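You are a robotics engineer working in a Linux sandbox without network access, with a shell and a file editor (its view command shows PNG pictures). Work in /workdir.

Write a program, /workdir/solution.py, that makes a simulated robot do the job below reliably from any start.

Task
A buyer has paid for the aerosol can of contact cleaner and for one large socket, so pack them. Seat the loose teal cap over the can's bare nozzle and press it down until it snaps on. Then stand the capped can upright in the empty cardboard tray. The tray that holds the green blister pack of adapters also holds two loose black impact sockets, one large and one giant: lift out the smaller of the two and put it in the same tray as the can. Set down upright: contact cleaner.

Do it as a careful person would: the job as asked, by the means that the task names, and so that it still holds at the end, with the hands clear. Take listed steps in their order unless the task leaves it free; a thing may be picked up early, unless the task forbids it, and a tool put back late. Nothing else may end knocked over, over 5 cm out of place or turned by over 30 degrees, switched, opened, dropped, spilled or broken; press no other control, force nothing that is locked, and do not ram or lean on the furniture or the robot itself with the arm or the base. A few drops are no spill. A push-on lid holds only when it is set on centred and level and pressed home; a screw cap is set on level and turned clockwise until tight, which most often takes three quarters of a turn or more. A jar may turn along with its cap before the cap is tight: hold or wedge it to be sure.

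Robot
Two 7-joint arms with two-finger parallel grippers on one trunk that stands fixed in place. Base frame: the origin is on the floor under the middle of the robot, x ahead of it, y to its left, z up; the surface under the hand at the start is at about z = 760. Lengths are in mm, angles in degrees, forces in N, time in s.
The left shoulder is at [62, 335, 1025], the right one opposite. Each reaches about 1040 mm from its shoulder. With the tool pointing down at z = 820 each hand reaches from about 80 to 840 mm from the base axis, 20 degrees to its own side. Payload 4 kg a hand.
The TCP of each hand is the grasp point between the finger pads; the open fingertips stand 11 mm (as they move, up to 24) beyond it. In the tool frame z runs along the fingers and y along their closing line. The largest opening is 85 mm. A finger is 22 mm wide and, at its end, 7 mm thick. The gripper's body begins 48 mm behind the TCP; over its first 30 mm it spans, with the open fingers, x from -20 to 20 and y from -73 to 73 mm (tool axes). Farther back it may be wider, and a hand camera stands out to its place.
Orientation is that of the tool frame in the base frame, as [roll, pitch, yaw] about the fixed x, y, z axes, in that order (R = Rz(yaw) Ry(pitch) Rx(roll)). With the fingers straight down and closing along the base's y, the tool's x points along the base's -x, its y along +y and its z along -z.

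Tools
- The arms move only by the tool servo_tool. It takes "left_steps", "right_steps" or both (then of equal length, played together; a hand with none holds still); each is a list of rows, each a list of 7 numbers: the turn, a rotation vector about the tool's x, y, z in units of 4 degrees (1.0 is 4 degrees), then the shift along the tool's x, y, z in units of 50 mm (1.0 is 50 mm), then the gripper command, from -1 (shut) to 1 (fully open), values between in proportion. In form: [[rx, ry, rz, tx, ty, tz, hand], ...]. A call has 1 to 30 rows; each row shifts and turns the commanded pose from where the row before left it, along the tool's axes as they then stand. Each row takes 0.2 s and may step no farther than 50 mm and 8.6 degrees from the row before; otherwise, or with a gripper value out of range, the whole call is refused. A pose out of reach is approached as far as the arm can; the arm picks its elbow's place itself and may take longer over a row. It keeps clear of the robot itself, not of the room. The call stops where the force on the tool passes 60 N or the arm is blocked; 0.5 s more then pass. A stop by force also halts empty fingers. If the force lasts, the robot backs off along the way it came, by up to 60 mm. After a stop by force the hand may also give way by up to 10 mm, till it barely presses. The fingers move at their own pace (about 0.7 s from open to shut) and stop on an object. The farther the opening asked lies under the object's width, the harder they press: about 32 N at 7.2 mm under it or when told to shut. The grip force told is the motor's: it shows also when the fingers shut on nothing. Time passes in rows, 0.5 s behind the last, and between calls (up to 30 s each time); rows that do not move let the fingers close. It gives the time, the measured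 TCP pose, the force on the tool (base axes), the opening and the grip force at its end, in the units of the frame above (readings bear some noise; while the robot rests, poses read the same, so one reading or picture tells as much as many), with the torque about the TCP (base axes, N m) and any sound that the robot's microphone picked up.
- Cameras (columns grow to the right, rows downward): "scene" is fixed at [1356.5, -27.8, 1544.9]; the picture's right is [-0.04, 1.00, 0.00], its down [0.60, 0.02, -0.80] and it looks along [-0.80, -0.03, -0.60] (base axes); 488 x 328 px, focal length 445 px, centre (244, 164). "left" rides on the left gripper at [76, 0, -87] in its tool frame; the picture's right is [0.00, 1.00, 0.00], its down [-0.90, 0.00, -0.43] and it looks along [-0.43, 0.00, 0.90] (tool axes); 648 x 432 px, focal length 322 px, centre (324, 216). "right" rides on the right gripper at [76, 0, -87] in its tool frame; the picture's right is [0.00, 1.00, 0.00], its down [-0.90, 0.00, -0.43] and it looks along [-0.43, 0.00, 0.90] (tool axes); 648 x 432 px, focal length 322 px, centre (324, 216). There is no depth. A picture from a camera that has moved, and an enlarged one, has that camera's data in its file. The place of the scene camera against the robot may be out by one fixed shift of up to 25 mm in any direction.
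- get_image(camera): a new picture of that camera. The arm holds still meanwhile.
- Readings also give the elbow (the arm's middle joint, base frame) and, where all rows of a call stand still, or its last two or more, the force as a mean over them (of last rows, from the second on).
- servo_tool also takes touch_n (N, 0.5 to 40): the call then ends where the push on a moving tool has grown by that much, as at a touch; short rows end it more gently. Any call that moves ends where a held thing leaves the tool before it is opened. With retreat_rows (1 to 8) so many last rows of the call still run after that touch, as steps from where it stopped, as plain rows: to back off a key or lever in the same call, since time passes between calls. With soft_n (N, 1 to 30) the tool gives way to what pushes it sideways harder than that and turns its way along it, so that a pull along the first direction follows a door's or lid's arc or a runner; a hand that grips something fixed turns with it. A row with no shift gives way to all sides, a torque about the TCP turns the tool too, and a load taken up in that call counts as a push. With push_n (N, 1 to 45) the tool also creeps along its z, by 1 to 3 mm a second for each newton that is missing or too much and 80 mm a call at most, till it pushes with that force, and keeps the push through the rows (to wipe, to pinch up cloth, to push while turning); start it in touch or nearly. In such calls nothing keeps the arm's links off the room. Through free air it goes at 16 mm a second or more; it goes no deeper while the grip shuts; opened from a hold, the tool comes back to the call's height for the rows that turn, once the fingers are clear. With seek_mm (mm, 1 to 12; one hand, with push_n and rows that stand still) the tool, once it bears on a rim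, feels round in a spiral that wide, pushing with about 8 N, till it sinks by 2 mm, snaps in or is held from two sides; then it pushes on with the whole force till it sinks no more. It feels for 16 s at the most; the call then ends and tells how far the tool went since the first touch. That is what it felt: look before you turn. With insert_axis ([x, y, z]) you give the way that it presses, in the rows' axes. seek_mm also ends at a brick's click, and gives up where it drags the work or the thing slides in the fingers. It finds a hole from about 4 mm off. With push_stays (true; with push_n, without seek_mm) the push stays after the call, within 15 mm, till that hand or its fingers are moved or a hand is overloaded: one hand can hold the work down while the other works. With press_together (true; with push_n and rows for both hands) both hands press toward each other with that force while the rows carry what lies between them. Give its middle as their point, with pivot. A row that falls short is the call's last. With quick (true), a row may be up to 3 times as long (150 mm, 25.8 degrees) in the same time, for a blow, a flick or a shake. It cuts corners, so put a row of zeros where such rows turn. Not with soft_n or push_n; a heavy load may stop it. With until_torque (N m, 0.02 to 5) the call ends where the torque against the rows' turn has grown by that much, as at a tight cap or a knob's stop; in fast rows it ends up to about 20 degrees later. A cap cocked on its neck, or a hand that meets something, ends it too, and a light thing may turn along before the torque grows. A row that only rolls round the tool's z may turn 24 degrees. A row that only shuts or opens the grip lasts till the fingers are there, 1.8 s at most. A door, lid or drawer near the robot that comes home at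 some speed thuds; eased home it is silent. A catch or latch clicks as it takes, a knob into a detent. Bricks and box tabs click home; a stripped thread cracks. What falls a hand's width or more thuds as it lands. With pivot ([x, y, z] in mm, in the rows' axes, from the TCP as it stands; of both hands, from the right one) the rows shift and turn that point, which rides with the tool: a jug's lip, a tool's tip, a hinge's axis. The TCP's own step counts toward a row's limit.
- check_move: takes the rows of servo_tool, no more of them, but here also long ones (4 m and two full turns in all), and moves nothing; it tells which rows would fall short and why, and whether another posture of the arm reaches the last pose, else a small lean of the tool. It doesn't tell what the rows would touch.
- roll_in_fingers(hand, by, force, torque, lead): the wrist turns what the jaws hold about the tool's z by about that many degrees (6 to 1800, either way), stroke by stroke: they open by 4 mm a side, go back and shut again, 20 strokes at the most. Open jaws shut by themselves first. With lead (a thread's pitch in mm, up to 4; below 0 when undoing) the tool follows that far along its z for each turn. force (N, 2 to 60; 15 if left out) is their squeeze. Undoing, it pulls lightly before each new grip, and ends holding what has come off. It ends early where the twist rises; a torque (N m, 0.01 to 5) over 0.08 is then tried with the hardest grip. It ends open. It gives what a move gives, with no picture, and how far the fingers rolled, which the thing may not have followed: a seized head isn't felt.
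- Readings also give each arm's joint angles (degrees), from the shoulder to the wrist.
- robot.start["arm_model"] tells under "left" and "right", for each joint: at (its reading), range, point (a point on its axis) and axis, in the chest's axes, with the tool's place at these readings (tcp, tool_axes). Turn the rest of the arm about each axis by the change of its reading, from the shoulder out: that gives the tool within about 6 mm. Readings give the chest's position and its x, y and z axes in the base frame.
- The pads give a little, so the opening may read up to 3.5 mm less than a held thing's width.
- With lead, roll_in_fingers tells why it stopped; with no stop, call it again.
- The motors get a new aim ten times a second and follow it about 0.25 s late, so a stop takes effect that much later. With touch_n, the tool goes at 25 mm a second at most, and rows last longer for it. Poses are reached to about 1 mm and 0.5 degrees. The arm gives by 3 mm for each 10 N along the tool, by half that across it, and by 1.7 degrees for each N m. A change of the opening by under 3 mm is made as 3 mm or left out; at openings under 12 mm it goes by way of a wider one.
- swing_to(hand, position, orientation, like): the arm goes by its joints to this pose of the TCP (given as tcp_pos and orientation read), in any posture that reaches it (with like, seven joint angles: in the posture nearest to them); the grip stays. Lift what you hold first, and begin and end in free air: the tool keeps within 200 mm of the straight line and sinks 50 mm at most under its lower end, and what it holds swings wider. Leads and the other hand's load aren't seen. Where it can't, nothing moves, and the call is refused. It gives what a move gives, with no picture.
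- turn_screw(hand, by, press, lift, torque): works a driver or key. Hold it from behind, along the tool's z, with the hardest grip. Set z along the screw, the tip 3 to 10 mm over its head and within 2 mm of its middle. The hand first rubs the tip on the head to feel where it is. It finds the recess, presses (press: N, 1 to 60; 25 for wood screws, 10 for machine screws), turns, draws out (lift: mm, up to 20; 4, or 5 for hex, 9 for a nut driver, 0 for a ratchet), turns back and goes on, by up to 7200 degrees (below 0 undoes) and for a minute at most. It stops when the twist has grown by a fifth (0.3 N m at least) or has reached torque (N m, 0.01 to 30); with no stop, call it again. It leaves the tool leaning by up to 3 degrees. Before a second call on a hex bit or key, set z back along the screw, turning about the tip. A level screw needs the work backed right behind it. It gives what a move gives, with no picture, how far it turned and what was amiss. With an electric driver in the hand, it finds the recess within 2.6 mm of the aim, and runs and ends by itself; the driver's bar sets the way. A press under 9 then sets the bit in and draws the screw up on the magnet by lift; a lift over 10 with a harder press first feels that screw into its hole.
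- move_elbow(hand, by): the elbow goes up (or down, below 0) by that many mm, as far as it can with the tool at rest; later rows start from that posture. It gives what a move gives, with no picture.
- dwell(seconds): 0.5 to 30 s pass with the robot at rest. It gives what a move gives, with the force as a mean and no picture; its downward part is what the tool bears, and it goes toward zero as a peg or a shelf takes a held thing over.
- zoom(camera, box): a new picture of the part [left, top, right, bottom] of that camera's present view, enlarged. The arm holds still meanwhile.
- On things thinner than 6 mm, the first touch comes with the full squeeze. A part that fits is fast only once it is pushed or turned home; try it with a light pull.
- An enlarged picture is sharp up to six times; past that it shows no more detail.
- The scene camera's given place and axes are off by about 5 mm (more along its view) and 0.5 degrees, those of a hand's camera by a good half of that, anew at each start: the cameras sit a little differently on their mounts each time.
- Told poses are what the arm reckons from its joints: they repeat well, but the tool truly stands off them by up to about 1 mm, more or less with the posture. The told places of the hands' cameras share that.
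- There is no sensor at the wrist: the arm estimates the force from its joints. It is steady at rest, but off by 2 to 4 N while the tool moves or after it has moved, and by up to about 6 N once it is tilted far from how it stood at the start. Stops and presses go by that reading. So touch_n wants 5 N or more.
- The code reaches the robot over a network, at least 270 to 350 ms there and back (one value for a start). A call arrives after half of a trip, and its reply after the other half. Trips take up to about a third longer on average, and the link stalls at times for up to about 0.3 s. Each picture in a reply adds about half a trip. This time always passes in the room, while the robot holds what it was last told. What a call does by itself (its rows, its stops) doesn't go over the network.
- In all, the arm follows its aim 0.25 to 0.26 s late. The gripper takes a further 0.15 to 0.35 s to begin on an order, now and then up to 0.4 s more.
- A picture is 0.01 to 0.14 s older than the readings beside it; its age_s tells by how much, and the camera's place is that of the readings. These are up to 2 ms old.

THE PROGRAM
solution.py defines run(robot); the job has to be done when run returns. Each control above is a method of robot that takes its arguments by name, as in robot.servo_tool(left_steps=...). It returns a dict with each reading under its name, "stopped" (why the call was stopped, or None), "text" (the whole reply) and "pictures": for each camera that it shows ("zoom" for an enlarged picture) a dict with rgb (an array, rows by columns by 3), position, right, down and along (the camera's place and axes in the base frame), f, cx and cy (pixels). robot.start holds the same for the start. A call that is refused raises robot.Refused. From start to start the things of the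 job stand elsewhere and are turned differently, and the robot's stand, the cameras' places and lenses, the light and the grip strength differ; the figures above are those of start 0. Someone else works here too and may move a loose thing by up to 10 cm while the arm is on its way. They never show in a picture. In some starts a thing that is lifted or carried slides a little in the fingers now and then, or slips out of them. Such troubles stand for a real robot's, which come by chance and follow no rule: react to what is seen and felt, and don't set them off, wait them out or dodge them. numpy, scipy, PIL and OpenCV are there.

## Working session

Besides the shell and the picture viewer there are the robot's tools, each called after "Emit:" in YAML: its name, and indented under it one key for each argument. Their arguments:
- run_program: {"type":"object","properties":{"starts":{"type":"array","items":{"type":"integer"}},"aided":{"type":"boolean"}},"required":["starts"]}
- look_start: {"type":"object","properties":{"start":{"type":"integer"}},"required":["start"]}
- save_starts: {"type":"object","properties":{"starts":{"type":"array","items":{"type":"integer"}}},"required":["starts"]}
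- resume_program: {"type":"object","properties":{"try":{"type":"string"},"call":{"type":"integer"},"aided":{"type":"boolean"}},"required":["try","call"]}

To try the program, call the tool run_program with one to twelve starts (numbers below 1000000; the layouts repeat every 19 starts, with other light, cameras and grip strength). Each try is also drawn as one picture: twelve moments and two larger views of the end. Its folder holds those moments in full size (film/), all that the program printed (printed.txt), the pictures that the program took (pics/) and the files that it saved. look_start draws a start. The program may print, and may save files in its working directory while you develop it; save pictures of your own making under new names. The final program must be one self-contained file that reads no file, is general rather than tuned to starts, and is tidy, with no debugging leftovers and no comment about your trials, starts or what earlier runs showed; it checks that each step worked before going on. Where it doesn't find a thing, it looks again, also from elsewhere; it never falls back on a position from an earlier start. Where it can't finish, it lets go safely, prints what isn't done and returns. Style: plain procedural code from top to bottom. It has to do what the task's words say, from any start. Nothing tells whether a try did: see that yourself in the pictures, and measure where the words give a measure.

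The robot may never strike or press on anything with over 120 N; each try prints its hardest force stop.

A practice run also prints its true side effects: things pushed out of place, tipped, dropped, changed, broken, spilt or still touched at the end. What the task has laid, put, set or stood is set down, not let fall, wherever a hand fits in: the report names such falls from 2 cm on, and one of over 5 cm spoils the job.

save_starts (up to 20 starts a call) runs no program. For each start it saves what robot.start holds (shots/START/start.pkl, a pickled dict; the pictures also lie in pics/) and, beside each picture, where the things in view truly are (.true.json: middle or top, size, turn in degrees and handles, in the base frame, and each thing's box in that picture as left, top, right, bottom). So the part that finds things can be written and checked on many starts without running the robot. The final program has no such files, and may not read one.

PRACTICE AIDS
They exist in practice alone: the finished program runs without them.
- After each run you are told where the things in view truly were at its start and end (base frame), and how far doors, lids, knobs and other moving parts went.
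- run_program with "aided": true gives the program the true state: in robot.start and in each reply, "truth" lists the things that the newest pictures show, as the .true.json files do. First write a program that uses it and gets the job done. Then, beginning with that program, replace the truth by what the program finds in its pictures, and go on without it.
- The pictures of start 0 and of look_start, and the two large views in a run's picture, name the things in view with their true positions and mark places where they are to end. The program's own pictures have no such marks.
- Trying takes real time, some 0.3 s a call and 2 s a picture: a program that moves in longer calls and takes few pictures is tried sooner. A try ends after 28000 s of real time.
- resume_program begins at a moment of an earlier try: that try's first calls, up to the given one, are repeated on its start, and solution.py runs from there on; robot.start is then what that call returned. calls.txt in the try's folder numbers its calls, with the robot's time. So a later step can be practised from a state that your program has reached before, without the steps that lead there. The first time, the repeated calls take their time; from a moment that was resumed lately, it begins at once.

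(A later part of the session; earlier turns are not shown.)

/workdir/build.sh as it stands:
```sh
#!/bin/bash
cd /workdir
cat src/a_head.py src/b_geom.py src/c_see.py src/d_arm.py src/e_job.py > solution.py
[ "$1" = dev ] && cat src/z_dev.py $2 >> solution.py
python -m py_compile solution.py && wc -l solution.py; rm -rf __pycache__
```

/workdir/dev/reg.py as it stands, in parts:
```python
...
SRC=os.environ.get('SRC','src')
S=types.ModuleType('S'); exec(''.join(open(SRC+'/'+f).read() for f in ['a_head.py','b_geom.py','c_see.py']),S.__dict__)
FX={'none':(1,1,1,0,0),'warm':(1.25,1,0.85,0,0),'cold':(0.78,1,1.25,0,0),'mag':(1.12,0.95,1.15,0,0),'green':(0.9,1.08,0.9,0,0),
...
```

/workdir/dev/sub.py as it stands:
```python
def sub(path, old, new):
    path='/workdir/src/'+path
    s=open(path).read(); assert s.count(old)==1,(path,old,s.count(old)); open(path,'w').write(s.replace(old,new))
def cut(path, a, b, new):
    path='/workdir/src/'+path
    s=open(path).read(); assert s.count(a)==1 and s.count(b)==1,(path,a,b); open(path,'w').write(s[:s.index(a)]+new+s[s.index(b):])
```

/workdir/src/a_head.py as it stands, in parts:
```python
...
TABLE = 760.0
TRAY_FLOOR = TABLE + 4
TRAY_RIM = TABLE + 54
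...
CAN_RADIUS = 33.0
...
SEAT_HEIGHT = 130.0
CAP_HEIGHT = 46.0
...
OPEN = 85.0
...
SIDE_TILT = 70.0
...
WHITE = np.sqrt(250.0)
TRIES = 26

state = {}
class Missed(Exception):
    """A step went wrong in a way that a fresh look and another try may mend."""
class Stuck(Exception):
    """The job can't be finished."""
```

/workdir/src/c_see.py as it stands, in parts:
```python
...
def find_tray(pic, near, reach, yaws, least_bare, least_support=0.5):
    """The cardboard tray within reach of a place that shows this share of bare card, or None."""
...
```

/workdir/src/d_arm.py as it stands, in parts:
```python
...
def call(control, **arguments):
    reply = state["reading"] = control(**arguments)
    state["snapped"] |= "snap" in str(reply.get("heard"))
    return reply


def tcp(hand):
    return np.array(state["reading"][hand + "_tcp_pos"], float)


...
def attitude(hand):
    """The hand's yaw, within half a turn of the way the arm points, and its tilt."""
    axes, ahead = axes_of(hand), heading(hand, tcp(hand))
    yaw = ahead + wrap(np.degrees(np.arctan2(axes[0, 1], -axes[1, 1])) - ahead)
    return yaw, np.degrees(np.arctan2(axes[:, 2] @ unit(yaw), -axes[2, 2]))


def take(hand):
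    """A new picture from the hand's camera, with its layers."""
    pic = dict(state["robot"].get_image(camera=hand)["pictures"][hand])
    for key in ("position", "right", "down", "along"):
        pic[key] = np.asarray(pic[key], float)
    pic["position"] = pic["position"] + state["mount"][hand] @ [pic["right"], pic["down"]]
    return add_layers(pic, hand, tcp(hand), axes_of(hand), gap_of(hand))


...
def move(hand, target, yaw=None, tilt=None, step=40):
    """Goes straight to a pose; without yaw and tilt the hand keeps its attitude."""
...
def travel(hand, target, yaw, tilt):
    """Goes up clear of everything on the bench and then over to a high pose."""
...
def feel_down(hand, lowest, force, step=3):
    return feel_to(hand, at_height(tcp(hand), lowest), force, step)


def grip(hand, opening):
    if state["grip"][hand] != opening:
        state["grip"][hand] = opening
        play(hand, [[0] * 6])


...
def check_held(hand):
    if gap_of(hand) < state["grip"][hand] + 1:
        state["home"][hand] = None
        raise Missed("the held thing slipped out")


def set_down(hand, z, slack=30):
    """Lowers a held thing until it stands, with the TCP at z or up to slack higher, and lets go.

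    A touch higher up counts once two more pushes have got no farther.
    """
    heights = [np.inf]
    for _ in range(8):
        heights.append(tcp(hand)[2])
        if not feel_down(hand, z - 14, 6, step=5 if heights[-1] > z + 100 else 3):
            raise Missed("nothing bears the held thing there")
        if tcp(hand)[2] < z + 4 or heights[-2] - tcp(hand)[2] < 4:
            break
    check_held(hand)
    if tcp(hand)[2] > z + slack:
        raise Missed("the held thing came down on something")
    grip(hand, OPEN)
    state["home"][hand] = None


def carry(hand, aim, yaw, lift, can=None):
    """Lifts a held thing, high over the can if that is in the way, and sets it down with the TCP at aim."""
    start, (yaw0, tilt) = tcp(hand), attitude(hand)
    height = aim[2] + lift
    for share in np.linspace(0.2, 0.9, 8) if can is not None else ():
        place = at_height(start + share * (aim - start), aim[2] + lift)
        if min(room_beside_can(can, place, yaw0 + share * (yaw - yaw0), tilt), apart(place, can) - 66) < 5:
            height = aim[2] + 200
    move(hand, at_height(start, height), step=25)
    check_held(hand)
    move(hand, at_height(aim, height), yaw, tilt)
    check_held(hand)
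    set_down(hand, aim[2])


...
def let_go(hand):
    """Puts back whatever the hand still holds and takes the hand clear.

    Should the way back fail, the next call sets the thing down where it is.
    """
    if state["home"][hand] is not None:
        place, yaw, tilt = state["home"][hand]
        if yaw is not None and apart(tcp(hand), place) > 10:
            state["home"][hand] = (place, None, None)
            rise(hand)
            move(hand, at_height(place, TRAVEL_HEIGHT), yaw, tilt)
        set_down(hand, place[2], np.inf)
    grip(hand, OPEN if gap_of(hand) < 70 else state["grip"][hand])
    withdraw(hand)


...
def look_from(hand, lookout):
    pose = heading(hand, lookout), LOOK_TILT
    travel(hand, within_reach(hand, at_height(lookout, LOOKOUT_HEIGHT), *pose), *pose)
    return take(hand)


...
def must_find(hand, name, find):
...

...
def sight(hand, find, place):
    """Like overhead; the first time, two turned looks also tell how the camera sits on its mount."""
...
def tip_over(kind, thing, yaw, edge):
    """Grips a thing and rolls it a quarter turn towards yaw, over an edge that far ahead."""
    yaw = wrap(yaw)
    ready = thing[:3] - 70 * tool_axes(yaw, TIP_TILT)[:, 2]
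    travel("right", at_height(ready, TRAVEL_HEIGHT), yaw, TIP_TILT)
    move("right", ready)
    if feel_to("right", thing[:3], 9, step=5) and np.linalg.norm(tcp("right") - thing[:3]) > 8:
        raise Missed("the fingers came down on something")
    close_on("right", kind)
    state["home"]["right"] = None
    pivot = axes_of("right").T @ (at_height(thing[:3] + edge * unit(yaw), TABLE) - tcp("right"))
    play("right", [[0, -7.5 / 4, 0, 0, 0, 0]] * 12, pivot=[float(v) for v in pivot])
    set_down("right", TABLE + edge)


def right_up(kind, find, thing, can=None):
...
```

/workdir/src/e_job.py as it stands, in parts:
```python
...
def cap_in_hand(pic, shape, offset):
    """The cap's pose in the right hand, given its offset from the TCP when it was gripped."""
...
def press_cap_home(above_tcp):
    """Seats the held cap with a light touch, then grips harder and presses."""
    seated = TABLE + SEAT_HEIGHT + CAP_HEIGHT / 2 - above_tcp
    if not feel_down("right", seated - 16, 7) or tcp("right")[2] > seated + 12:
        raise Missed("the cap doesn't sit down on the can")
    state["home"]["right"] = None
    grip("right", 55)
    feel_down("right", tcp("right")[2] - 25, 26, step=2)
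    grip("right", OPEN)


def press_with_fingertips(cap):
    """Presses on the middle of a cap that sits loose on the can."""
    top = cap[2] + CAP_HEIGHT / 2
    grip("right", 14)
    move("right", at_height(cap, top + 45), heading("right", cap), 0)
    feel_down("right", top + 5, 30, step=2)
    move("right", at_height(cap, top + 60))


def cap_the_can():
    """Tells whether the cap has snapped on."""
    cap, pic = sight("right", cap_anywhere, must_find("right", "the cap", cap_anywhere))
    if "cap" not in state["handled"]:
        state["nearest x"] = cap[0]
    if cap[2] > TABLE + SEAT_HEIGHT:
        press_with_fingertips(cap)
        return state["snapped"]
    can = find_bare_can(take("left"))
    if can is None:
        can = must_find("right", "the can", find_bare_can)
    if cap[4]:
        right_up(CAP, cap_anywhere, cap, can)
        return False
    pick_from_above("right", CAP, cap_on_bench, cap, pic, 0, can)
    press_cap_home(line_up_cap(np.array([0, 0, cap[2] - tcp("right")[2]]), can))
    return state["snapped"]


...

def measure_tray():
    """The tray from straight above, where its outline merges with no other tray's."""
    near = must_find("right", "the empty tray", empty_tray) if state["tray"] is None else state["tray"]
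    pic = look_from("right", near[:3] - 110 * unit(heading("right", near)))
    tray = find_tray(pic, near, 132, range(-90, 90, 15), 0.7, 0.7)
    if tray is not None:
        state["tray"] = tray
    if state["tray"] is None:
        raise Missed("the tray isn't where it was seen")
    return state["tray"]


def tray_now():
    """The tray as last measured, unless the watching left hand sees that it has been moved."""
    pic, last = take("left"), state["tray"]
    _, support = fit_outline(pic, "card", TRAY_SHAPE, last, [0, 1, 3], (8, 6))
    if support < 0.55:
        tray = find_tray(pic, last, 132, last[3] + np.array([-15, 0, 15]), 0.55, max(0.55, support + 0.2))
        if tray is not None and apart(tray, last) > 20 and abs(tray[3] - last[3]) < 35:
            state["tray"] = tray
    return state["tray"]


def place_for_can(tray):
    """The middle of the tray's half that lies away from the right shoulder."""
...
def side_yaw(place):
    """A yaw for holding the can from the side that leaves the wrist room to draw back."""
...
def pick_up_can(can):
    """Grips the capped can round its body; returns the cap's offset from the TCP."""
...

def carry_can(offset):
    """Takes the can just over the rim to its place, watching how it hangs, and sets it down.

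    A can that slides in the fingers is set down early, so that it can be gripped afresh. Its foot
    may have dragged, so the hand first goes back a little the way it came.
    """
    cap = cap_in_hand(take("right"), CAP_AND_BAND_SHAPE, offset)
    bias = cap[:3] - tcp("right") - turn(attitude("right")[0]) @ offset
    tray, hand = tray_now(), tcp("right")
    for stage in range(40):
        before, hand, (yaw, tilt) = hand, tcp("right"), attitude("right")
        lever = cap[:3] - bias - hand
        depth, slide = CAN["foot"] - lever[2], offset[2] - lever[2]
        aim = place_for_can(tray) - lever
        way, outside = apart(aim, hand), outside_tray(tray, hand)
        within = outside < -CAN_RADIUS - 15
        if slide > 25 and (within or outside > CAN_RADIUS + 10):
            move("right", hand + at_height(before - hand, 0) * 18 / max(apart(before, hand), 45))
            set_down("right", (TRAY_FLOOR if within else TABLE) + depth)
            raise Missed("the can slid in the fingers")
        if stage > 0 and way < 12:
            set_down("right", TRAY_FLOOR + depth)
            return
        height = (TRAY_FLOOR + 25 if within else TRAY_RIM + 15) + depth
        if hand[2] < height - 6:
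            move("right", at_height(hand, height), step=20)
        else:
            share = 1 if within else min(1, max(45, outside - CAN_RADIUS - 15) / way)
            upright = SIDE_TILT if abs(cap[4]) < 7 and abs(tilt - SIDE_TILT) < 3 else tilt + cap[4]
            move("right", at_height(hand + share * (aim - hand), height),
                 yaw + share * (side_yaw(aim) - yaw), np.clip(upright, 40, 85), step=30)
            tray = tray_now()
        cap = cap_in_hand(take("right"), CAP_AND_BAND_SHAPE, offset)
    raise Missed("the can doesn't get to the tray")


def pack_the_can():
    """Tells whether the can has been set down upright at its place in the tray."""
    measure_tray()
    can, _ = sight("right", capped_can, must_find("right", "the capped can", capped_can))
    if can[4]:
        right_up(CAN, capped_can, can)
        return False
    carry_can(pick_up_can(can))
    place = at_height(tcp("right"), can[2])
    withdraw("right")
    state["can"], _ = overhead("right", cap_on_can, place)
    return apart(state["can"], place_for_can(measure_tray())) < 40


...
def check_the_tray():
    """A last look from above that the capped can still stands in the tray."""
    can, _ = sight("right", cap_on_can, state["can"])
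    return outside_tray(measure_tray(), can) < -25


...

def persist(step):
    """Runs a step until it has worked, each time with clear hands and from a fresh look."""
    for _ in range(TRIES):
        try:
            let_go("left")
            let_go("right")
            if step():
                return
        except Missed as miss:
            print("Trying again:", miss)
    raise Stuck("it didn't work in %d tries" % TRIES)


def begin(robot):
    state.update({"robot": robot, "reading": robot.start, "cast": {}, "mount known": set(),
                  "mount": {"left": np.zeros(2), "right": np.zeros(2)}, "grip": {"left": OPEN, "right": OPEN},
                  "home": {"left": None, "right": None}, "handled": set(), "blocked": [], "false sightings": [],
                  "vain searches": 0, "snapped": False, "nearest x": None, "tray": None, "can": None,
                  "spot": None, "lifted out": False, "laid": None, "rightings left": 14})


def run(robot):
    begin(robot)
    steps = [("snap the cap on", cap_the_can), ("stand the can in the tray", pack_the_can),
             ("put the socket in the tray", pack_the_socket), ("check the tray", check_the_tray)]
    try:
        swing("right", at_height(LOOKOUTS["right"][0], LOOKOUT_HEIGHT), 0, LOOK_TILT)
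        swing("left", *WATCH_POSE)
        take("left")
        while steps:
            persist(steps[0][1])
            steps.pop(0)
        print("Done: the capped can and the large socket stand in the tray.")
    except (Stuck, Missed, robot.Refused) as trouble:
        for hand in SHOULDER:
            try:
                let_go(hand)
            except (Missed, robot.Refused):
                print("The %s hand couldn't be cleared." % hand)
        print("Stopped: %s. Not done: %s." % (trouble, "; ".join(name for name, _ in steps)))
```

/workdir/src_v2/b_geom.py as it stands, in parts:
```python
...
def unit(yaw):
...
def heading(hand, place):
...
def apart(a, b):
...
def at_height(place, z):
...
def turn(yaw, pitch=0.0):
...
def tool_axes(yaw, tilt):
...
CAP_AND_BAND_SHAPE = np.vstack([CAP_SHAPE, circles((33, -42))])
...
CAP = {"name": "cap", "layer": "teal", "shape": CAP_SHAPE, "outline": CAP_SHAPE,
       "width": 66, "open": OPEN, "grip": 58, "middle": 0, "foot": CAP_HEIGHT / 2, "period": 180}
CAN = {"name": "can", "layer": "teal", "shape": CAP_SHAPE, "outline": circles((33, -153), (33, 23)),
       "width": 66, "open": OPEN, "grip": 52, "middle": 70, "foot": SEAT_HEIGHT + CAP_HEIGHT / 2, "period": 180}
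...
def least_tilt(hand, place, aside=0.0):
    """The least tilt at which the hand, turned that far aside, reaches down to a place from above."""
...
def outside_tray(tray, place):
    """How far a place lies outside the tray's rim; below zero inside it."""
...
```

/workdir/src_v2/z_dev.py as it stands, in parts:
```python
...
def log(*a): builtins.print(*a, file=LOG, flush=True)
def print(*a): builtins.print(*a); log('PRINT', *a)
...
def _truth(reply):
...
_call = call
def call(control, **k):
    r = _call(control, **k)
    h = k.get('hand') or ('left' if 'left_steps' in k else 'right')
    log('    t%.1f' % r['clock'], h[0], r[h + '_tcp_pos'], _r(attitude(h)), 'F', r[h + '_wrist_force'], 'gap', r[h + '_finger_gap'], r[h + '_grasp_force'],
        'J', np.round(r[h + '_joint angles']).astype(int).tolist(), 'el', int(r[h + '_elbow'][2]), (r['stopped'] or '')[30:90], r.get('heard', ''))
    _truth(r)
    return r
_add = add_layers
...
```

View /tmp/a.png

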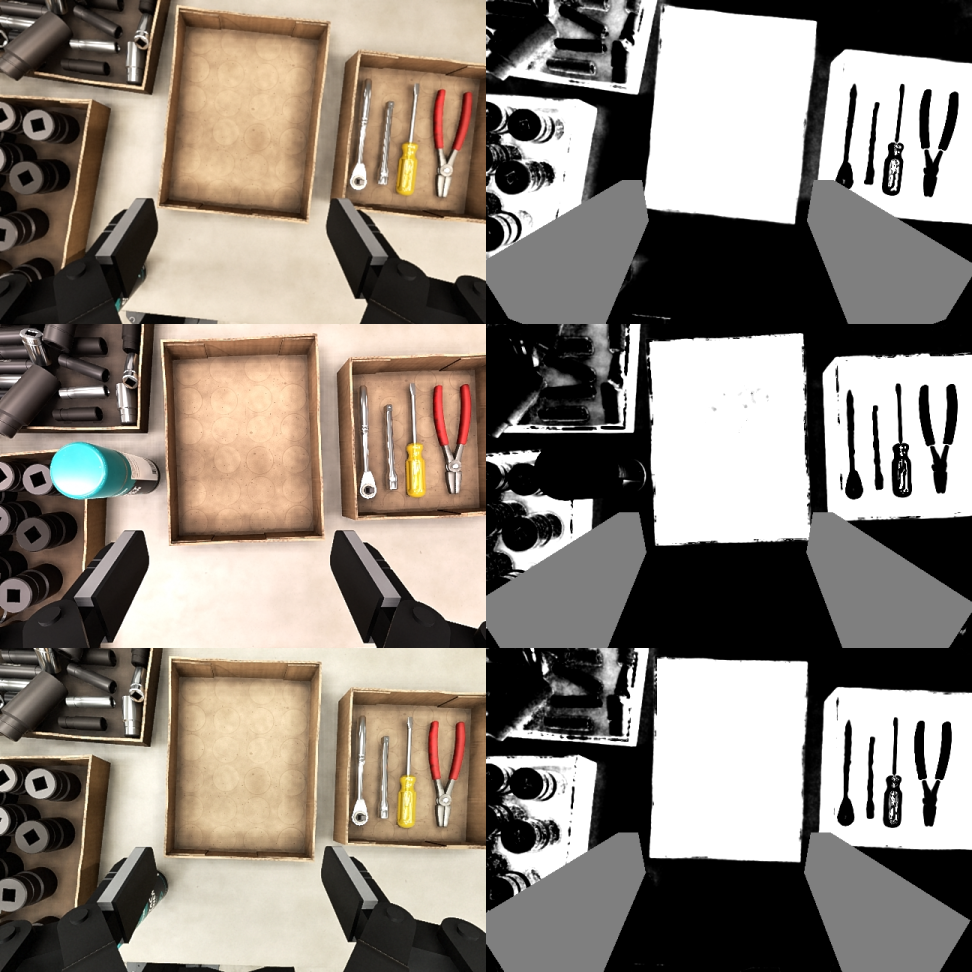

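```bash
cd /workdir && rm -rf src_v3 && cp -r src src_v3 && cat dev/sub.py && cat > /tmp/ed.py <<'EOF'
import sys; sys.path.insert(0,'dev')
from sub import *
# --- sounds
sub('src/d_arm.py','''    reply = state["reading"] = control(**arguments)
    state["snapped"] |= "snap" in str(reply.get("heard"))
    return reply
''','''    """Runs a control and notes its readings. A snap is the cap going home, a pop its coming loose."""
    reply = state["reading"] = control(**arguments)
    heard = str(reply.get("heard"))
    state["snapped"] = (state["snapped"] or "snap" in heard) and "pop" not in heard
    return reply
''')
cut('src/d_arm.py','def set_down(hand, z, slack=30):','def carry(hand',
'''def lower(hand, z):
    """Lowers a held thing until it stands, with the TCP at about z or higher.

    A touch higher up counts once two more pushes have got no farther.
    """
    heights = [np.inf]
    for _ in range(8):
        heights.append(tcp(hand)[2])
        if not feel_down(hand, z - 14, 6, step=5 if heights[-1] > z + 100 else 3):
            raise Missed("nothing bears the held thing there")
        if tcp(hand)[2] < z + 4 or heights[-2] - tcp(hand)[2] < 4:
            break
    check_held(hand)


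def release(hand):
    grip(hand, OPEN)
    state["home"][hand] = None


def set_down(hand, z):
    lower(hand, z)
    if tcp(hand)[2] > z + 30:
        raise Missed("the held thing came down on something")
    release(hand)


''')
sub('src/d_arm.py','''        set_down(hand, place[2], np.inf)
''','''        lower(hand, TABLE + 10)
        release(hand)
''')
sub('src/e_job.py','''    state["home"]["right"] = None
    grip("right", 55)
    feel_down("right", tcp("right")[2] - 25, 26, step=2)
    grip("right", OPEN)
''','''    state["home"]["right"] = None
    if not state["snapped"]:
        grip("right", 55)
        feel_down("right", tcp("right")[2] - 13, 26, step=2)
    release("right")
''')
sub('src/e_job.py','''    """Seats the held cap with a light touch, then grips harder and presses."""
''','''    """Seats the held cap with a light touch, then grips harder and presses.

    The press is short, since fingertips that slide down past the cap's rim would pull it off again.
    """
''')
cut('src/e_job.py','def measure_tray():','def tray_now():',
'''def measure_tray():
    """The tray from straight above, where its outline merges with no other tray's."""
    first = state["tray"] is None
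    seen_at = near = must_find("right", "the empty tray", empty_tray) if first else state["tray"]
    for _ in range(3):
        pic = look_from("right", near[:3] - 80 * unit(heading("right", near)))
        tray = find_tray(pic, near, 132, range(-90, 90, 15), 0.9 if first else 0.7, 0.45)
        if tray is None:
            break
        if apart(tray, near) < 25:
            state["tray"] = tray
            return tray
        near = tray
    if first:
        state["false sightings"].append(seen_at)
        raise Missed("the tray isn't where it was seen")
    return state["tray"]


''')
cut('src/e_job.py','def carry_can(offset):','def pack_the_can():',
'''def carry_can(offset):
    """Takes the can just over the rim to its place in short stages, watching how it hangs, and sets it down.

    A can that slides in the fingers is set down early, so that it can be gripped afresh. Its foot
    may have dragged, so the hand first goes back a little the way it came.
    """
    cap = cap_in_hand(take("right"), CAP_AND_BAND_SHAPE, offset)
    bias = cap[:3] - tcp("right") - turn(attitude("right")[0]) @ offset
    tray, hand, landed = tray_now(), tcp("right"), False
    for stage in range(40):
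        before, hand, (yaw, tilt) = hand, tcp("right"), attitude("right")
        lever = cap[:3] - bias - hand
        depth, slid = CAN["foot"] - lever[2], offset[2] - lever[2] > 25
        aim = at_height(place_for_can(tray) - lever, TRAY_RIM + 15 + depth)
        way, outside = apart(aim, hand), outside_tray(tray, hand)
        if landed and hand[2] - depth > TRAY_FLOOR + 20:
            raise Missed("the can came down on something")
        if landed:
            release("right")
            return not slid
        if slid and not -CAN_RADIUS - 15 < outside < CAN_RADIUS + 10:
            move("right", hand + at_height(before - hand, 0) * 18 / max(apart(before, hand), 45))
            lower("right", (TRAY_FLOOR if outside < 0 else TABLE) + depth)
            landed = True
        elif stage > 0 and way < 12:
            lower("right", TRAY_FLOOR + depth)
            landed = True
        elif hand[2] < aim[2] - 6:
            move("right", at_height(hand, aim[2]), step=20)
        else:
            share = min(1, max(45, outside - CAN_RADIUS - 15) / way)
            upright = SIDE_TILT if abs(cap[4]) < 7 and abs(tilt - SIDE_TILT) < 3 else tilt + cap[4]
            move("right", at_height(hand + share * (aim - hand), aim[2]),
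                 yaw + share * (side_yaw(aim) - yaw), np.clip(upright, 40, 85), step=30)
            tray = tray_now()
        cap = cap_in_hand(take("right"), CAP_AND_BAND_SHAPE, offset)
    raise Missed("the can doesn't get to the tray")


''')
sub('src/e_job.py','''    carry_can(pick_up_can(can))
''','''    if not carry_can(pick_up_can(can)):
        raise Missed("the can slid in the fingers")
''')
EOF
python /tmp/ed.py && grep -n "set_down\|release(" src/*.py
```

```text
def sub(path, old, new):
    path='/workdir/src/'+path
    s=open(path).read(); assert s.count(old)==1,(path,old,s.count(old)); open(path,'w').write(s.replace(old,new))
def cut(path, a, b, new):
    path='/workdir/src/'+path
    s=open(path).read(); assert s.count(a)==1 and s.count(b)==1,(path,a,b); open(path,'w').write(s[:s.index(a)]+new+s[s.index(b):])Traceback (most recent call last):
  File "/tmp/ed.py", line 4, in <module>
    sub('src/d_arm.py','''    reply = state["reading"] = control(**arguments)
    ~~~^^^^^^^^^^^^^^^^^^^^^^^^^^^^^^^^^^^^^^^^^^^^^^^^^^^^^^^^^^^^^^^^^^^^^^
        state["snapped"] |= "snap" in str(reply.get("heard"))
        ^^^^^^^^^^^^^^^^^^^^^^^^^^^^^^^^^^^^^^^^^^^^^^^^^^^^^
    ...<5 lines>...
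        return reply
        ^^^^^^^^^^^^
    ''')
    ^^^^
  File "/workdir/dev/sub.py", line 3, in sub
    s=open(path).read(); assert s.count(old)==1,(path,old,s.count(old)); open(path,'w').write(s.replace(old,new))
      ~~~~^^^^^^
FileNotFoundError: [Errno 2] No such file or directory: '/workdir/src/src/d_arm.py'
```

```bash
cd /workdir && sed -i "s#'src/#'#g" /tmp/ed.py && cat >> /tmp/ed.py <<'EOF'
cut('e_job.py','def press_with_fingertips(cap):','def cap_the_can():',
'''def press_with_fingertips(cap):
    """Presses on the middle of a cap that sits on the can. One that then lies right down is home."""
    yaw, tilt = heading("right", cap), least_tilt("right", cap)
    on_top = cap[:3] + [0, 0, CAP["foot"]] - 23 * tool_axes(yaw, tilt)[:, 2]
    grip("right", 14)
    travel("right", on_top + [0, 0, 30], yaw, tilt)
    if feel_down("right", on_top[2] - 20, 30, step=2) and abs(tcp("right")[2] - on_top[2]) < 5:
        state["snapped"] = True
    move("right", on_top + [0, 0, 30])


''')
sub('d_arm.py','''    reply = state["reading"] = control(**arguments)
''','''    reply = control(**arguments)
    state["reading"] = {**state["reading"], **reply}
''')
sub('d_arm.py','''dict(state["robot"].get_image(camera=hand)["pictures"][hand])''','''dict(call(state["robot"].get_image, camera=hand)["pictures"][hand])''')
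sub('z_dev.py','''    r = _call(control, **k)
''','''    r = _call(control, **k)
    if 'camera' in k:
        if r.get('heard'): log('    HEARD in picture', r['heard'])
        if not _n[0]: log('image keys', list(r))
        _truth(r); return r
''')
cut('e_job.py','def persist(step):','def begin(robot):','''STEPS = {"snap the cap on": cap_the_can, "stand the can in the tray": pack_the_can,
         "put the socket in the tray": pack_the_socket, "check the tray": check_the_tray}


def steps_left():
    """A cap that has come loose is pressed home again, whatever else has been done."""
    return [name for name, step in STEPS.items()
            if (not state["snapped"] if step is cap_the_can else name not in state["done"])]


def work():
    """Tries the first open step again and again, each time with clear hands and from a fresh look."""
    for _ in range(TRIES):
        try:
            let_go("left")
            let_go("right")
            if not steps_left():
                return
            name = steps_left()[0]
            if STEPS[name]():
                state["done"].add(name)
        except Missed as miss:
            print("Trying again:", miss)
    raise Stuck("it didn't work in %d tries" % TRIES)


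''')
sub('e_job.py','''    steps = [("snap the cap on", cap_the_can), ("stand the can in the tray", pack_the_can),
             ("put the socket in the tray", pack_the_socket), ("check the tray", check_the_tray)]
''','')
sub('e_job.py','''        while steps:
            persist(steps[0][1])
            steps.pop(0)
''','''        work()
''')
sub('e_job.py','''"; ".join(name for name, _ in steps)''','''"; ".join(steps_left())''')
sub('e_job.py','''"laid": None, "rightings left": 14}''','''"laid": None, "rightings left": 14, "done": set()}''')
sub('a_head.py','TRIES = 26','TRIES = 45')
sub('e_job.py','''    can, _ = sight("right", cap_on_can, state["can"])
    return outside_tray(measure_tray(), can) < -25
''','''    state["done"].discard("stand the can in the tray")
    can, _ = sight("right", cap_on_can, state["can"])
    if outside_tray(measure_tray(), can) > -25:
        return False
    state["done"].add("stand the can in the tray")
    return True
''')
EOF
python /tmp/ed.py && grep -n "set_down\|release(" src/*.py; sed -n '/^def check_the_tray/,$p' src/e_job.py
```

```text
src/d_arm.py:160:def release(hand):
src/d_arm.py:165:def set_down(hand, z):
src/d_arm.py:169:    release(hand)
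src/d_arm.py:184:    set_down(hand, aim[2])
src/d_arm.py:206:        release(hand)
src/d_arm.py:360:    set_down("right", TABLE + edge)
src/e_job.py:65:    release("right")
src/e_job.py:188:            release("right")
src/e_job.py:296:    set_down("left", TABLE + hold)
def check_the_tray():
    """A last look from above that the capped can still stands in the tray."""
    state["done"].discard("stand the can in the tray")
    can, _ = sight("right", cap_on_can, state["can"])
    if outside_tray(measure_tray(), can) > -25:
        return False
    state["done"].add("stand the can in the tray")
    return True


# ---------------------------------------------------------------- the job

STEPS = {"snap the cap on": cap_the_can, "stand the can in the tray": pack_the_can,
         "put the socket in the tray": pack_the_socket, "check the tray": check_the_tray}


def steps_left():
    """A cap that has come loose is pressed home again, whatever else has been done."""
    return [name for name, step in STEPS.items()
            if (not state["snapped"] if step is cap_the_can else name not in state["done"])]


def work():
    """Tries the first open step again and again, each time with clear hands and from a fresh look."""
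    for _ in range(TRIES):
        try:
            let_go("left")
            let_go("right")
            if not steps_left():
                return
            name = steps_left()[0]
            if STEPS[name]():
                state["done"].add(name)
        except Missed as miss:
            print("Trying again:", miss)
    raise Stuck("it didn't work in %d tries" % TRIES)


def begin(robot):
    state.update({"robot": robot, "reading": robot.start, "cast": {}, "mount known": set(),
                  "mount": {"left": np.zeros(2), "right": np.zeros(2)}, "grip": {"left": OPEN, "right": OPEN},
                  "home": {"left": None, "right": None}, "handled": set(), "blocked": [], "false sightings": [],
                  "vain searches": 0, "snapped": False, "nearest x": None, "tray": None, "can": None,
                  "spot": None, "lifted out": False, "laid": None, "rightings left": 14, "done": set()})


def run(robot):
    begin(robot)
    try:
        swing("right", at_height(LOOKOUTS["right"][0], LOOKOUT_HEIGHT), 0, LOOK_TILT)
        swing("left", *WATCH_POSE)
        take("left")
        work()
        print("Done: the capped can and the large socket stand in the tray.")
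    except (Stuck, Missed, robot.Refused) as trouble:
        for hand in SHOULDER:
            try:
                let_go(hand)
            except (Missed, robot.Refused):
                print("The %s hand couldn't be cleared." % hand)
        print("Stopped: %s. Not done: %s." % (trouble, "; ".join(steps_left())))
```

```bash
cd /workdir && cat > dev/f4.py <<'EOF'
# lets the cap go just over its seat, so that the fingertip press is needed
def press_cap_home(above_tcp):
    seated = TABLE + SEAT_HEIGHT + CAP_HEIGHT / 2 - above_tcp
    h = [4, 14, 30][int(abs(state['robot'].start['left_tcp_pos'][0]) * 10) % 3]
    log('FORCED release', h)
    move("right", at_height(tcp("right"), seated + h), step=5)
    release("right")
EOF
./build.sh dev dev/f4.py
```

```text
1368 solution.py
```

Emit:
run_program:
  starts: [537,534,504]
  aided: true

```text
start 537: the program ran to its end; ended at 280 s after 153 calls; force stops 0; side effects: none; picture: runs/031_start537/film.png
truly, at the start (base frame, mm): contact cleaner can middle [569.0, -147.0, 841.0], turned -19.0 degrees; sold tray top [800.0, -310.0, 764.0], turned -90.0 degrees; large impact socket middle [637.0, 275.0, 792.0], turned -52.0 degrees; socket middle [468.0, 111.0, 794.0], turned -21.0 degrees; impact socket middle [480.0, 36.0, 794.0], turned -34.0 degrees; socket middle [537.0, 130.0, 796.0], turned -86.0 degrees; impact socket middle [570.0, 55.0, 796.0], turned -4.0 degrees; sliding t-bar middle [604.0, 184.0, 838.0], turned 175.0 degrees; sliding head middle [617.0, 183.0, 838.0], slid to 0.0 (shut -171.0, open 197.0); impact socket middle [597.0, 116.0, 795.0], turned -17.0 degrees; heavy socket tray middle [601.0, 69.0, 790.0], turned -90.0 degrees; drive adapter middle [687.0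, 151.0, 827.0], turned -6.0 degrees; impact socket middle [648.0, 136.0, 790.0], turned -59.0 degrees; impact socket middle [663.0, 24.0, 794.0], turned -57.0 degrees; impact socket middle [687.0, 86.0, 794.0], turned -26.0 degrees; extension bar middle [644.0, 172.0, 774.0], turned 178.0 degrees
truly, at the end (base frame, mm): contact cleaner can middle [847.0, -303.0, 844.0], turned -72.0 degrees; sold tray top [800.0, -310.0, 764.0], turned -90.0 degrees; large impact socket middle [723.0, -352.0, 792.0], turned -125.0 degrees; lid middle [847.0, -303.0, 916.0], turned -128.0 degrees; sliding head middle [617.0, 183.0, 838.0], slid to 0.0 (shut -171.0, open 197.0); sliding t-bar middle [604.0, 184.0, 838.0], turned 175.0 degrees; drive adapter middle [687.0, 151.0, 827.0], turned -6.0 degrees; impact socket middle [597.0, 116.0, 795.0], turned -17.0 degrees; impact socket middle [570.0, 55.0, 796.0], turned -4.0 degrees; socket middle [537.0, 130.0, 796.0], turned -86.0 degrees; impact socket middle [648.0, 136.0, 790.0], turned -59.0 degrees; sold tray middle [800.0, -310.0, 787.0], turned -90.0 degrees; impact socket middle [687.0, 86.0, 794.0], turned -26.0 degrees; impact socket middle [663.0, 24.0, 794.0], turned -57.0 degrees; drive adapter middle [726.0, 163.0, 810.0], turned -77.0 degrees; heavy socket tray middle [601.0, 69.0, 790.0], turned -90.0 degrees
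truly, parts that move: sliding head slides from -171 (shut) to 197 (open) mm: 0 at the start, 0 to 0 on the way, 0 at the end
Trying again: the held thing slipped out
Done: the capped can and the large socket stand in the tray.

start 534: the program ran to its end; ended at 307 s after 173 calls; force stops 0; side effects: none; picture: runs/031_start534/film.png
truly, at the start (base frame, mm): contact cleaner can middle [499.0, -78.0, 841.0], turned 40.0 degrees; sold tray top [800.0, -260.0, 764.0], turned -90.0 degrees; large impact socket middle [637.0, 325.0, 792.0], turned -52.0 degrees; lid middle [510.0, -250.0, 783.0], turned -90.0 degrees; impact socket middle [480.0, 86.0, 794.0], turned -34.0 degrees; socket middle [468.0, 161.0, 794.0], turned -21.0 degrees; socket middle [537.0, 180.0, 796.0], turned -86.0 degrees; impact socket middle [570.0, 105.0, 796.0], turned -4.0 degrees; sliding t-bar middle [604.0, 234.0, 838.0], turned 175.0 degrees; sliding head middle [617.0, 233.0, 838.0], slid to 0.0 (shut -171.0, open 197.0); ratchet handle middle [795.0, -475.0, 777.0], turned 0.0 degrees; impact socket middle [597.0, 166.0, 795.0], turned -17.0 degrees; flat screwdriver middle [795.0, -560.0, 776.0], turned 0.0 degrees; extension bar middle [785.0, -520.0, 771.0], turned 0.0 degrees; sold tray middle [800.0, -260.0, 787.0], turned -90.0 degrees; heavy socket tray middle [601.0, 118.0, 790.0], turned -90.0 degrees
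truly, at the end (base frame, mm): contact cleaner can middle [862.0, -263.0, 844.0], turned -25.0 degrees; sold tray top [800.0, -260.0, 764.0], turned -90.0 degrees; large impact socket middle [723.0, -221.0, 792.0], turned 98.0 degrees; lid middle [862.0, -263.0, 916.0], turned -136.0 degrees; sliding head middle [617.0, 233.0, 838.0], slid to 0.0 (shut -171.0, open 197.0); sliding t-bar middle [604.0, 234.0, 838.0], turned 175.0 degrees; drive adapter middle [687.0, 201.0, 827.0], turned -6.0 degrees; impact socket middle [570.0, 105.0, 796.0], turned -4.0 degrees; impact socket middle [597.0, 166.0, 795.0], turned -17.0 degrees; impact socket middle [663.0, 74.0, 794.0], turned -57.0 degrees; socket middle [537.0, 180.0, 796.0], turned -86.0 degrees; impact socket middle [687.0, 136.0, 794.0], turned -26.0 degrees; sold tray middle [800.0, -260.0, 787.0], turned -90.0 degrees; impact socket middle [648.0, 186.0, 790.0], turned -59.0 degrees; impact socket middle [480.0, 86.0, 794.0], turned -34.0 degrees; heavy socket tray middle [601.0, 118.0, 790.0], turned -90.0 degrees
truly, parts that move: sliding head slides from -171 (shut) to 197 (open) mm: 0 at the start, 0 to 0 on the way, 0 at the end
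Trying again: the held thing slipped out
Trying again: the held thing slipped out
Done: the capped can and the large socket stand in the tray.

start 504: the program ran to its end; ended at 2097 s after 1247 calls; force stops 0; side effects: none; picture: runs/031_start504/film.png
truly, at the start (base frame, mm): contact cleaner can middle [701.0, -176.0, 841.0], turned -89.0 degrees; sold tray top [750.0, -360.0, 764.0], turned -90.0 degrees; large impact socket middle [587.0, 225.0, 792.0], turned -52.0 degrees; sliding t-bar middle [554.0, 134.0, 838.0], turned 175.0 degrees; sliding head middle [567.0, 133.0, 838.0], slid to 0.0 (shut -171.0, open 197.0); drive adapter middle [637.0, 101.0, 827.0], turned -6.0 degrees; impact socket middle [547.0, 66.0, 795.0], turned -17.0 degrees; socket middle [487.0, 80.0, 796.0], turned -86.0 degrees; impact socket middle [520.0, 5.0, 796.0], turned -4.0 degrees; impact socket middle [598.0, 86.0, 790.0], turned -59.0 degrees; impact socket middle [637.0, 36.0, 794.0], turned -26.0 degrees; lid middle [460.0, -350.0, 783.0], turned -90.0 degrees; socket middle [418.0, 61.0, 794.0], turned -21.0 degrees; impact socket middle [613.0, -26.0, 794.0], turned -57.0 degrees; heavy socket tray middle [551.0, 18.0, 790.0], turned -90.0 degrees; drive adapter middle [676.0, 113.0, 810.0], turned -77.0 degrees
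truly, at the end (base frame, mm): contact cleaner can middle [712.0, -152.0, 841.0], turned -75.0 degrees; sold tray top [750.0, -360.0, 764.0], turned -90.0 degrees; large impact socket middle [587.0, 225.0, 792.0], turned -52.0 degrees; lid middle [712.0, -152.0, 913.0], turned -62.0 degrees; impact socket middle [699.0, -37.0, 794.0], turned -71.0 degrees; impact socket middle [613.0, -26.0, 794.0], turned -57.0 degrees; socket middle [824.0, -162.0, 780.0], turned 3.0 degrees; impact socket middle [637.0, 36.0, 794.0], turned -26.0 degrees; impact socket middle [707.0, 30.0, 791.0], turned -55.0 degrees; sliding head middle [567.0, 133.0, 838.0], slid to 0.0 (shut -171.0, open 197.0); deep impact socket middle [814.0, -72.0, 775.0], turned -91.0 degrees; impact socket middle [520.0, 5.0, 796.0], turned -4.0 degrees; sliding t-bar middle [554.0, 134.0, 838.0], turned 175.0 degrees; drive adapter middle [637.0, 101.0, 827.0], turned -7.0 degrees; heavy socket tray middle [551.0, 18.0, 790.0], turned -90.0 degrees; sold tray middle [750.0, -360.0, 787.0], turned -90.0 degrees
truly, parts that move: sliding head slides from -171 (shut) to 197 (open) mm: 0 at the start, 0 to 0 on the way, 0 at the end
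Trying again: the held thing isn't seen in the fingers
Trying again: the held thing isn't seen in the fingers
Trying again: the held thing isn't seen in the fingers
Trying again: the held thing isn't seen in the fingers
Trying again: the held thing isn't seen in the fingers
Trying again: the held thing isn't seen in the fingers
Trying again: the held thing isn't seen in the fingers
Trying again: the held thing isn't seen in the fingers
Trying again: the held thing isn't seen in the fingers
Trying again: the held thing isn't seen in the fingers
Trying again: the held thing isn't seen in the fingers
Trying again: the held thing isn't seen in the fingers
Trying again: the held thing isn't seen in the fingers
Trying again: the held thing isn't seen in the fingers
Trying again: the held thing isn't seen in the fingers
Trying again: the held thing isn't seen in the fingers
Trying again: the can came down on something
Trying again: the held thing isn't seen in the fingers
Trying again: the held thing isn't seen in the fingers
Trying again: the held thing isn't seen in the fingers
Trying again: the held thing isn't seen in the fingers
Trying again: the held thing isn't seen in the fingers
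Trying again: the held thing isn't seen in the fingers
Trying again: the held thing isn't seen in the fingers
Trying again: the held thing isn't seen in the fingers
Trying again: the held thing isn't seen in the fingers
Trying again: the held thing isn't seen in the fingers
Trying again: the held thing isn't seen in the fingers
Trying again: the can came down on something
Trying again: the held thing isn't seen in the fingers
Trying again: the can came down on something
Trying again: the held thing isn't seen in the fingers
Trying again: the held thing isn't seen in the fingers
Trying again: the can came down on something
Trying again: the held thing isn't seen in the fingers
Trying again: the held thing isn't seen in the fingers
Trying again: the held thing isn't seen in the fingers
Trying again: the held thing isn't seen in the fingers
Trying again: the can came down on something
Trying again: the can came down on something
Trying again: the can came down on something
Trying again: the held thing isn't seen in the fingers
Trying again: the held thing isn't seen in the fingers
Stopped: it didn't work in 45 tries. Not done: stand the can in the tray; put the socket in the tray; check the tray.
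```

```bash
cd /workdir && for r in 537 534 504; do echo == $r; grep -A22 "FORCED release" runs/031_start$r/log.txt | sed -e 's/J \[[^]]*\]//' | tr -d , | cut -c1-125 | grep -v "find_cap" | head -22; done; grep "image keys" runs/031_start504/log.txt; grep -n "find_close_cap" runs/031_start504/log.txt | head -12 | tr -d ,
```

```text
== 537
FORCED release 4
    t45.5 r [571.6 -145.3 928.4] [19.9 -0.0] F [-0.8 -0.8 0.2] gap 65.6 24.5  el 1358  
        truth lid [ 570. -146.  921.] tilt 0 yaw -75.0
    t47.0 r [571.6 -145.2 928.7] [19.9 0.1] F [-0.7 -0.8 0.3] gap 85.3 0.1  el 1358  
        truth lid [ 569. -147.  914.] tilt 0 yaw -75.0
    t49.5 r [571.2 -145.0 999.7] [19.9 0.1] F [0.8 1.3 -2.5] gap 85.3 0.1  el 1371  
    t52.3 r [500.7 -279.1 1100.4] [7.2 24.8] F [-0.9 1.3 0.0] gap 85.3 0.0  el 1446  
    t55.4 r [538.4 -160.1 1043.0] [20.4 24.8] F [-0.2 0.4 -1.1] gap 85.3 0.1  el 1435  
   least_tilt ['right' [569.2 -147.0 913.0 0.0 0.0]] -> 0 0.0s
    t59.1 r [538.4 -160.0 1042.8] [20.4 24.7] F [-0.1 0.5 -1.0] gap 13.5 0.0  el 1436  
    t60.8 r [569.2 -146.8 988.8] [20.2 0.2] F [-1.0 -0.3 0.7] gap 13.5 0.0  el 1370  
    t66.9 r [570.3 -146.3 959.7] [20.2 0.3] F [-0.1 -1.6 3.6] gap 13.5 0.0  el 1364 : the force on the tool changed by as muc
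    t68.0 r [568.8 -147.3 988.1] [20.3 0.3] F [0.2 0.2 -1.4] gap 13.5 0.1  el 1371  
    t69.8 r [568.9 -147.1 988.3] [20.3 0.3] F [-0.4 -0.2 -0.9] gap 85.3 0.1  el 1371  
    t71.8 r [499.9 -279.8 1100.5] [7.2 25.0] F [-0.4 0.9 -0.4] gap 85.3 0.1  el 1446  
   find_tray ['pic12' [750 -300] 300 range(-90 90 15) 0.9] -> None 0.9s
   find_tray ['pic13' [750 -300] 300 range(-90 90 15) 0.9] -> [798.9 -314.1 787.0 -0.5 0.0] 0.7s
    t76.5 r [719.5 -316.8 1100.3] [1.5 25.0] F [-0.7 1.6 -0.5] gap 85.3 0.1  el 1386  
   find_tray ['pic14' [798.9 -314.1 787.0 -0.5 0.0] 132 range(-90 90 15) 0.9 0.5] -> [800.9 -309.4 787.0 0.2 0.0] 0.6s
    t79.9 r [498.8 -280.2 1099.9] [7.2 25.1] F [-0.8 1.4 -3.1] gap 85.3 0.1  el 1445  
== 534
FORCED release 14
    t44.0 r [501.3 -77.5 932.0] [30.5 -0.0] F [-2.5 1.1 0.7] gap 64.7 21.7  el 1379  
        truth lid [500. -78. 926.] tilt 0 yaw -70.0
    t45.4 r [501.3 -77.5 932.1] [30.5 -0.0] F [-2.7 1.0 0.8] gap 85.1 0.1  el 1379  
        truth lid [499. -78. 914.] tilt 0 yaw -71.0
    t47.6 r [501.6 -77.8 1002.7] [30.5 0.1] F [-1.0 0.1 -0.8] gap 85.1 0.0  el 1393  
    t49.6 r [499.2 -280.9 1098.8] [7.1 24.7] F [-0.8 1.5 -0.8] gap 85.1 0.0  el 1445  
    t52.4 r [472.6 -89.4 1041.9] [30.8 24.9] F [-1.8 0.7 -0.5] gap 85.1 0.1  el 1442  
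   least_tilt ['right' [499.3 -78.0 913.0 0.0 0.0]] -> 0 0.0s
    t54.8 r [472.7 -89.5 1042.0] [30.9 25.0] F [-1.8 0.7 -0.4] gap 14.5 0.2  el 1442  
    t56.4 r [499.2 -77.9 989.5] [30.6 0.1] F [-2.9 0.5 -0.2] gap 14.5 0.1  el 1391  
    t62.5 r [500.3 -77.8 960.4] [30.3 0.2] F [-3.3 -0.1 2.3] gap 14.5 0.0  el 1387 : the force on the tool changed by as much
    t63.5 r [498.5 -78.4 988.4] [30.3 0.3] F [-1.2 0.9 -1.0] gap 14.5 0.0  el 1392  
    t65.5 r [498.5 -78.5 988.4] [30.3 0.2] F [-1.2 1.1 -1.1] gap 85.1 0.0  el 1392  
    t68.3 r [501.1 -278.6 1099.1] [7.2 24.7] F [-1.8 3.0 0.2] gap 85.1 0.1  el 1446  
   find_tray ['pic12' [750 -300] 300 range(-90 90 15) 0.9] -> None 1.0s
   find_tray ['pic13' [750 -300] 300 range(-90 90 15) 0.9] -> None 0.5s
    t73.0 r [699.9 -300.9 1100.6] [3.2 24.9] F [-1.1 1.6 1.4] gap 85.1 0.0  el 1396  
   find_tray ['pic14' [750 -300] 300 range(-90 90 15) 0.9] -> [806.8 -262.2 787.0 -0.1 0.0] 0.6s
    t76.1 r [727.4 -271.2 1100.7] [5.6 25.2] F [0.4 0.1 -1.2] gap 85.1 0.1  el 1380  
   find_tray ['pic15' [806.8 -262.2 787.0 -0.1 0.0] 132 range(-90 90 15) 0.9 0.5] -> [806.5 -262.6 787.0 -0.1 0.0] 0.6s
== 504
FORCED release 14
    t44.3 r [700.1 -177.1 927.0] [14.6 -0.2] F [-0.8 -0.2 0.2] gap 65.9 37.7  el 1264  
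        truth lid [ 700. -177.  920.] tilt 0 yaw -76.0
    t45.9 r [700.4 -177.0 927.4] [14.6 -0.2] F [-0.9 -0.3 0.3] gap 85.3 0.0  el 1264  
        truth lid [ 701. -176.  914.] tilt 0 yaw -76.0
    t48.4 r [700.7 -176.5 997.2] [14.5 -0.1] F [-1.1 -1.4 -0.2] gap 85.3 0.1  el 1261  
    t50.9 r [499.6 -280.2 1099.6] [7.0 25.2] F [-1.9 0.7 0.7] gap 85.3 0.1  el 1446  
   find_fallen_cap ['pic10'] -> None 0.0s
    t54.1 r [666.0 -177.8 1042.6] [14.8 24.5] F [-1.2 0.1 0.0] gap 85.3 0.1  el 1400  
   least_tilt ['right' [701.9 -175.7 913.0 0.0 0.0]] -> 0 0.0s
    t56.5 r [665.6 -178.4 1043.4] [14.7 24.7] F [-0.9 -0.1 -0.7] gap 14.0 0.0  el 1399  
    t58.3 r [702.0 -175.4 988.7] [13.8 0.3] F [-0.8 -1.0 -0.1] gap 14.0 0.1  el 1264  
    t64.1 r [702.5 -175.7 959.8] [13.8 1.0] F [-5.0 -2.5 26.0] gap 14.3 1.3  el 1270  snap
    t65.2 r [702.1 -175.1 967.5] [13.8 0.1] F [-0.9 0.5 0.5] gap 14.0 0.1  el 1263  
    t66.2 r [701.8 -176.2 989.2] [13.8 0.9] F [-3.0 -1.0 -0.7] gap 14.0 0.1  el 1270  
    t68.3 r [701.7 -176.3 989.8] [13.8 1.0] F [-2.7 -0.6 1.0] gap 85.3 0.0  el 1270  
    t71.4 r [501.8 -280.5 1099.2] [7.5 25.0] F [-1.3 -0.9 1.6] gap 85.3 0.0  el 1446  
    t73.1 r [498.6 -280.4 1100.0] [7.0 25.0] F [-2.1 0.2 0.7] gap 85.3 0.1  el 1446  
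   find_tray ['pic13' [750 -300] 300 range(-90 90 15) 0.9] -> None 0.6s
   find_tray ['pic14' [750 -300] 300 range(-90 90 15) 0.9] -> None 0.9s
image keys ['stopped', 'text', 'taken', 'truth', 'pictures']
31:   find_close_cap ['pic8' 'arr' [637.6 -187.5 987.7 14.2 0.0]] -> [642.7 -185.9 995.5 14.2 5.2] 0.1s
73:   find_close_cap ['pic20' 'arr' [702.3 -176.0 913.0 28.9 0.0]] -> [697.7 -177.2 920.0 28.9 -1.9] 0.1s
76:   find_close_cap ['pic21' 'arr' [702.3 -176.0 913.0 28.8 0.0]] -> None 0.1s
101:   find_close_cap ['pic28' 'arr' [702.3 -176.1 913.0 28.9 0.0]] -> [698.0 -177.2 920.1 28.9 -1.5] 0.0s
104:   find_close_cap ['pic29' 'arr' [702.3 -176.1 913.0 28.9 0.0]] -> None 0.1s
127:   find_close_cap ['pic35' 'arr' [702.3 -176.1 913.0 28.9 0.0]] -> [699.0 -177.2 920.1 28.9 -2.4] 0.1s
130:   find_close_cap ['pic36' 'arr' [702.3 -176.1 913.0 28.9 0.0]] -> None 0.1s
156:   find_close_cap ['pic43' 'arr' [702.4 -176.2 913.0 28.9 0.0]] -> [699.0 -177.3 919.9 28.9 -2.1] 0.1s
159:   find_close_cap ['pic44' 'arr' [702.4 -176.2 913.0 28.8 0.0]] -> None 0.1s
180:   find_close_cap ['pic49' 'arr' [702.2 -175.9 913.0 29.0 0.0]] -> [698.9 -177.0 919.9 29.0 -2.3] 0.0s
183:   find_close_cap ['pic50' 'arr' [702.2 -175.9 913.0 28.8 0.0]] -> [696.6 -177.4 914.6 28.8 0.8] 0.1s
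188:   find_close_cap ['pic52' 'arr' [702.1 -175.2 981.5 28.9 0.0]] -> None 0.0s
```

```bash
cd /workdir && cat dev/t12.py; sed -i 's/if .MAXP.*//' dev/t12.py; python dev/t12.py teal 031_start504:20 031_start504:21 031_start504:52; for r in 537 534; do grep -E " snap| pop|PRINT" runs/031_start$r/log.txt | cut -c1-30,150-; done
```

```text
import sys,os; sys.path.insert(0,'dev')
os.environ.setdefault('MAXP','70')
from reg import *
ims=[]; cache={}
layers=sys.argv[1].split(',')
for a in sys.argv[2:]:
    d,n,*name=a.split(':'); name=name[0] if name else 'none'; d='runs/'+d
    if (d,name) not in cache: cache[d,name]=pics(d,name); print(d,S.state['cast'])
    pic=cache[d,name]['pic'+n]
    row=[pic['rgb'][...,::-1]]+[cv2.cvtColor((np.nan_to_num(pic[l],nan=.5)*255).clip(0,255).astype(np.uint8),cv2.COLOR_GRAY2BGR) for l in layers]
    ims.append(np.hstack(row))
cv2.imwrite('/tmp/a.png',cv2.resize(np.vstack(ims),None,fx=.75,fy=.75,interpolation=cv2.INTER_AREA))
runs/031_start504 {'left': array([1.0579677 , 0.9970803 , 0.94504297], dtype=float32), 'right': array([1.0371141, 0.9957359, 0.9674171], dtype=float32)}
    t66.9 r [570.3, -146.3, 95d by as much as was asked; the snap
PRINT Trying again: the held t
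PRINT Done: the capped can and
    t62.5 r [500.3, -77.8, 960y as much as was asked; the snap
PRINT Trying again: the held t
PRINT Trying again: the held t
PRINT Done: the capped can and
```

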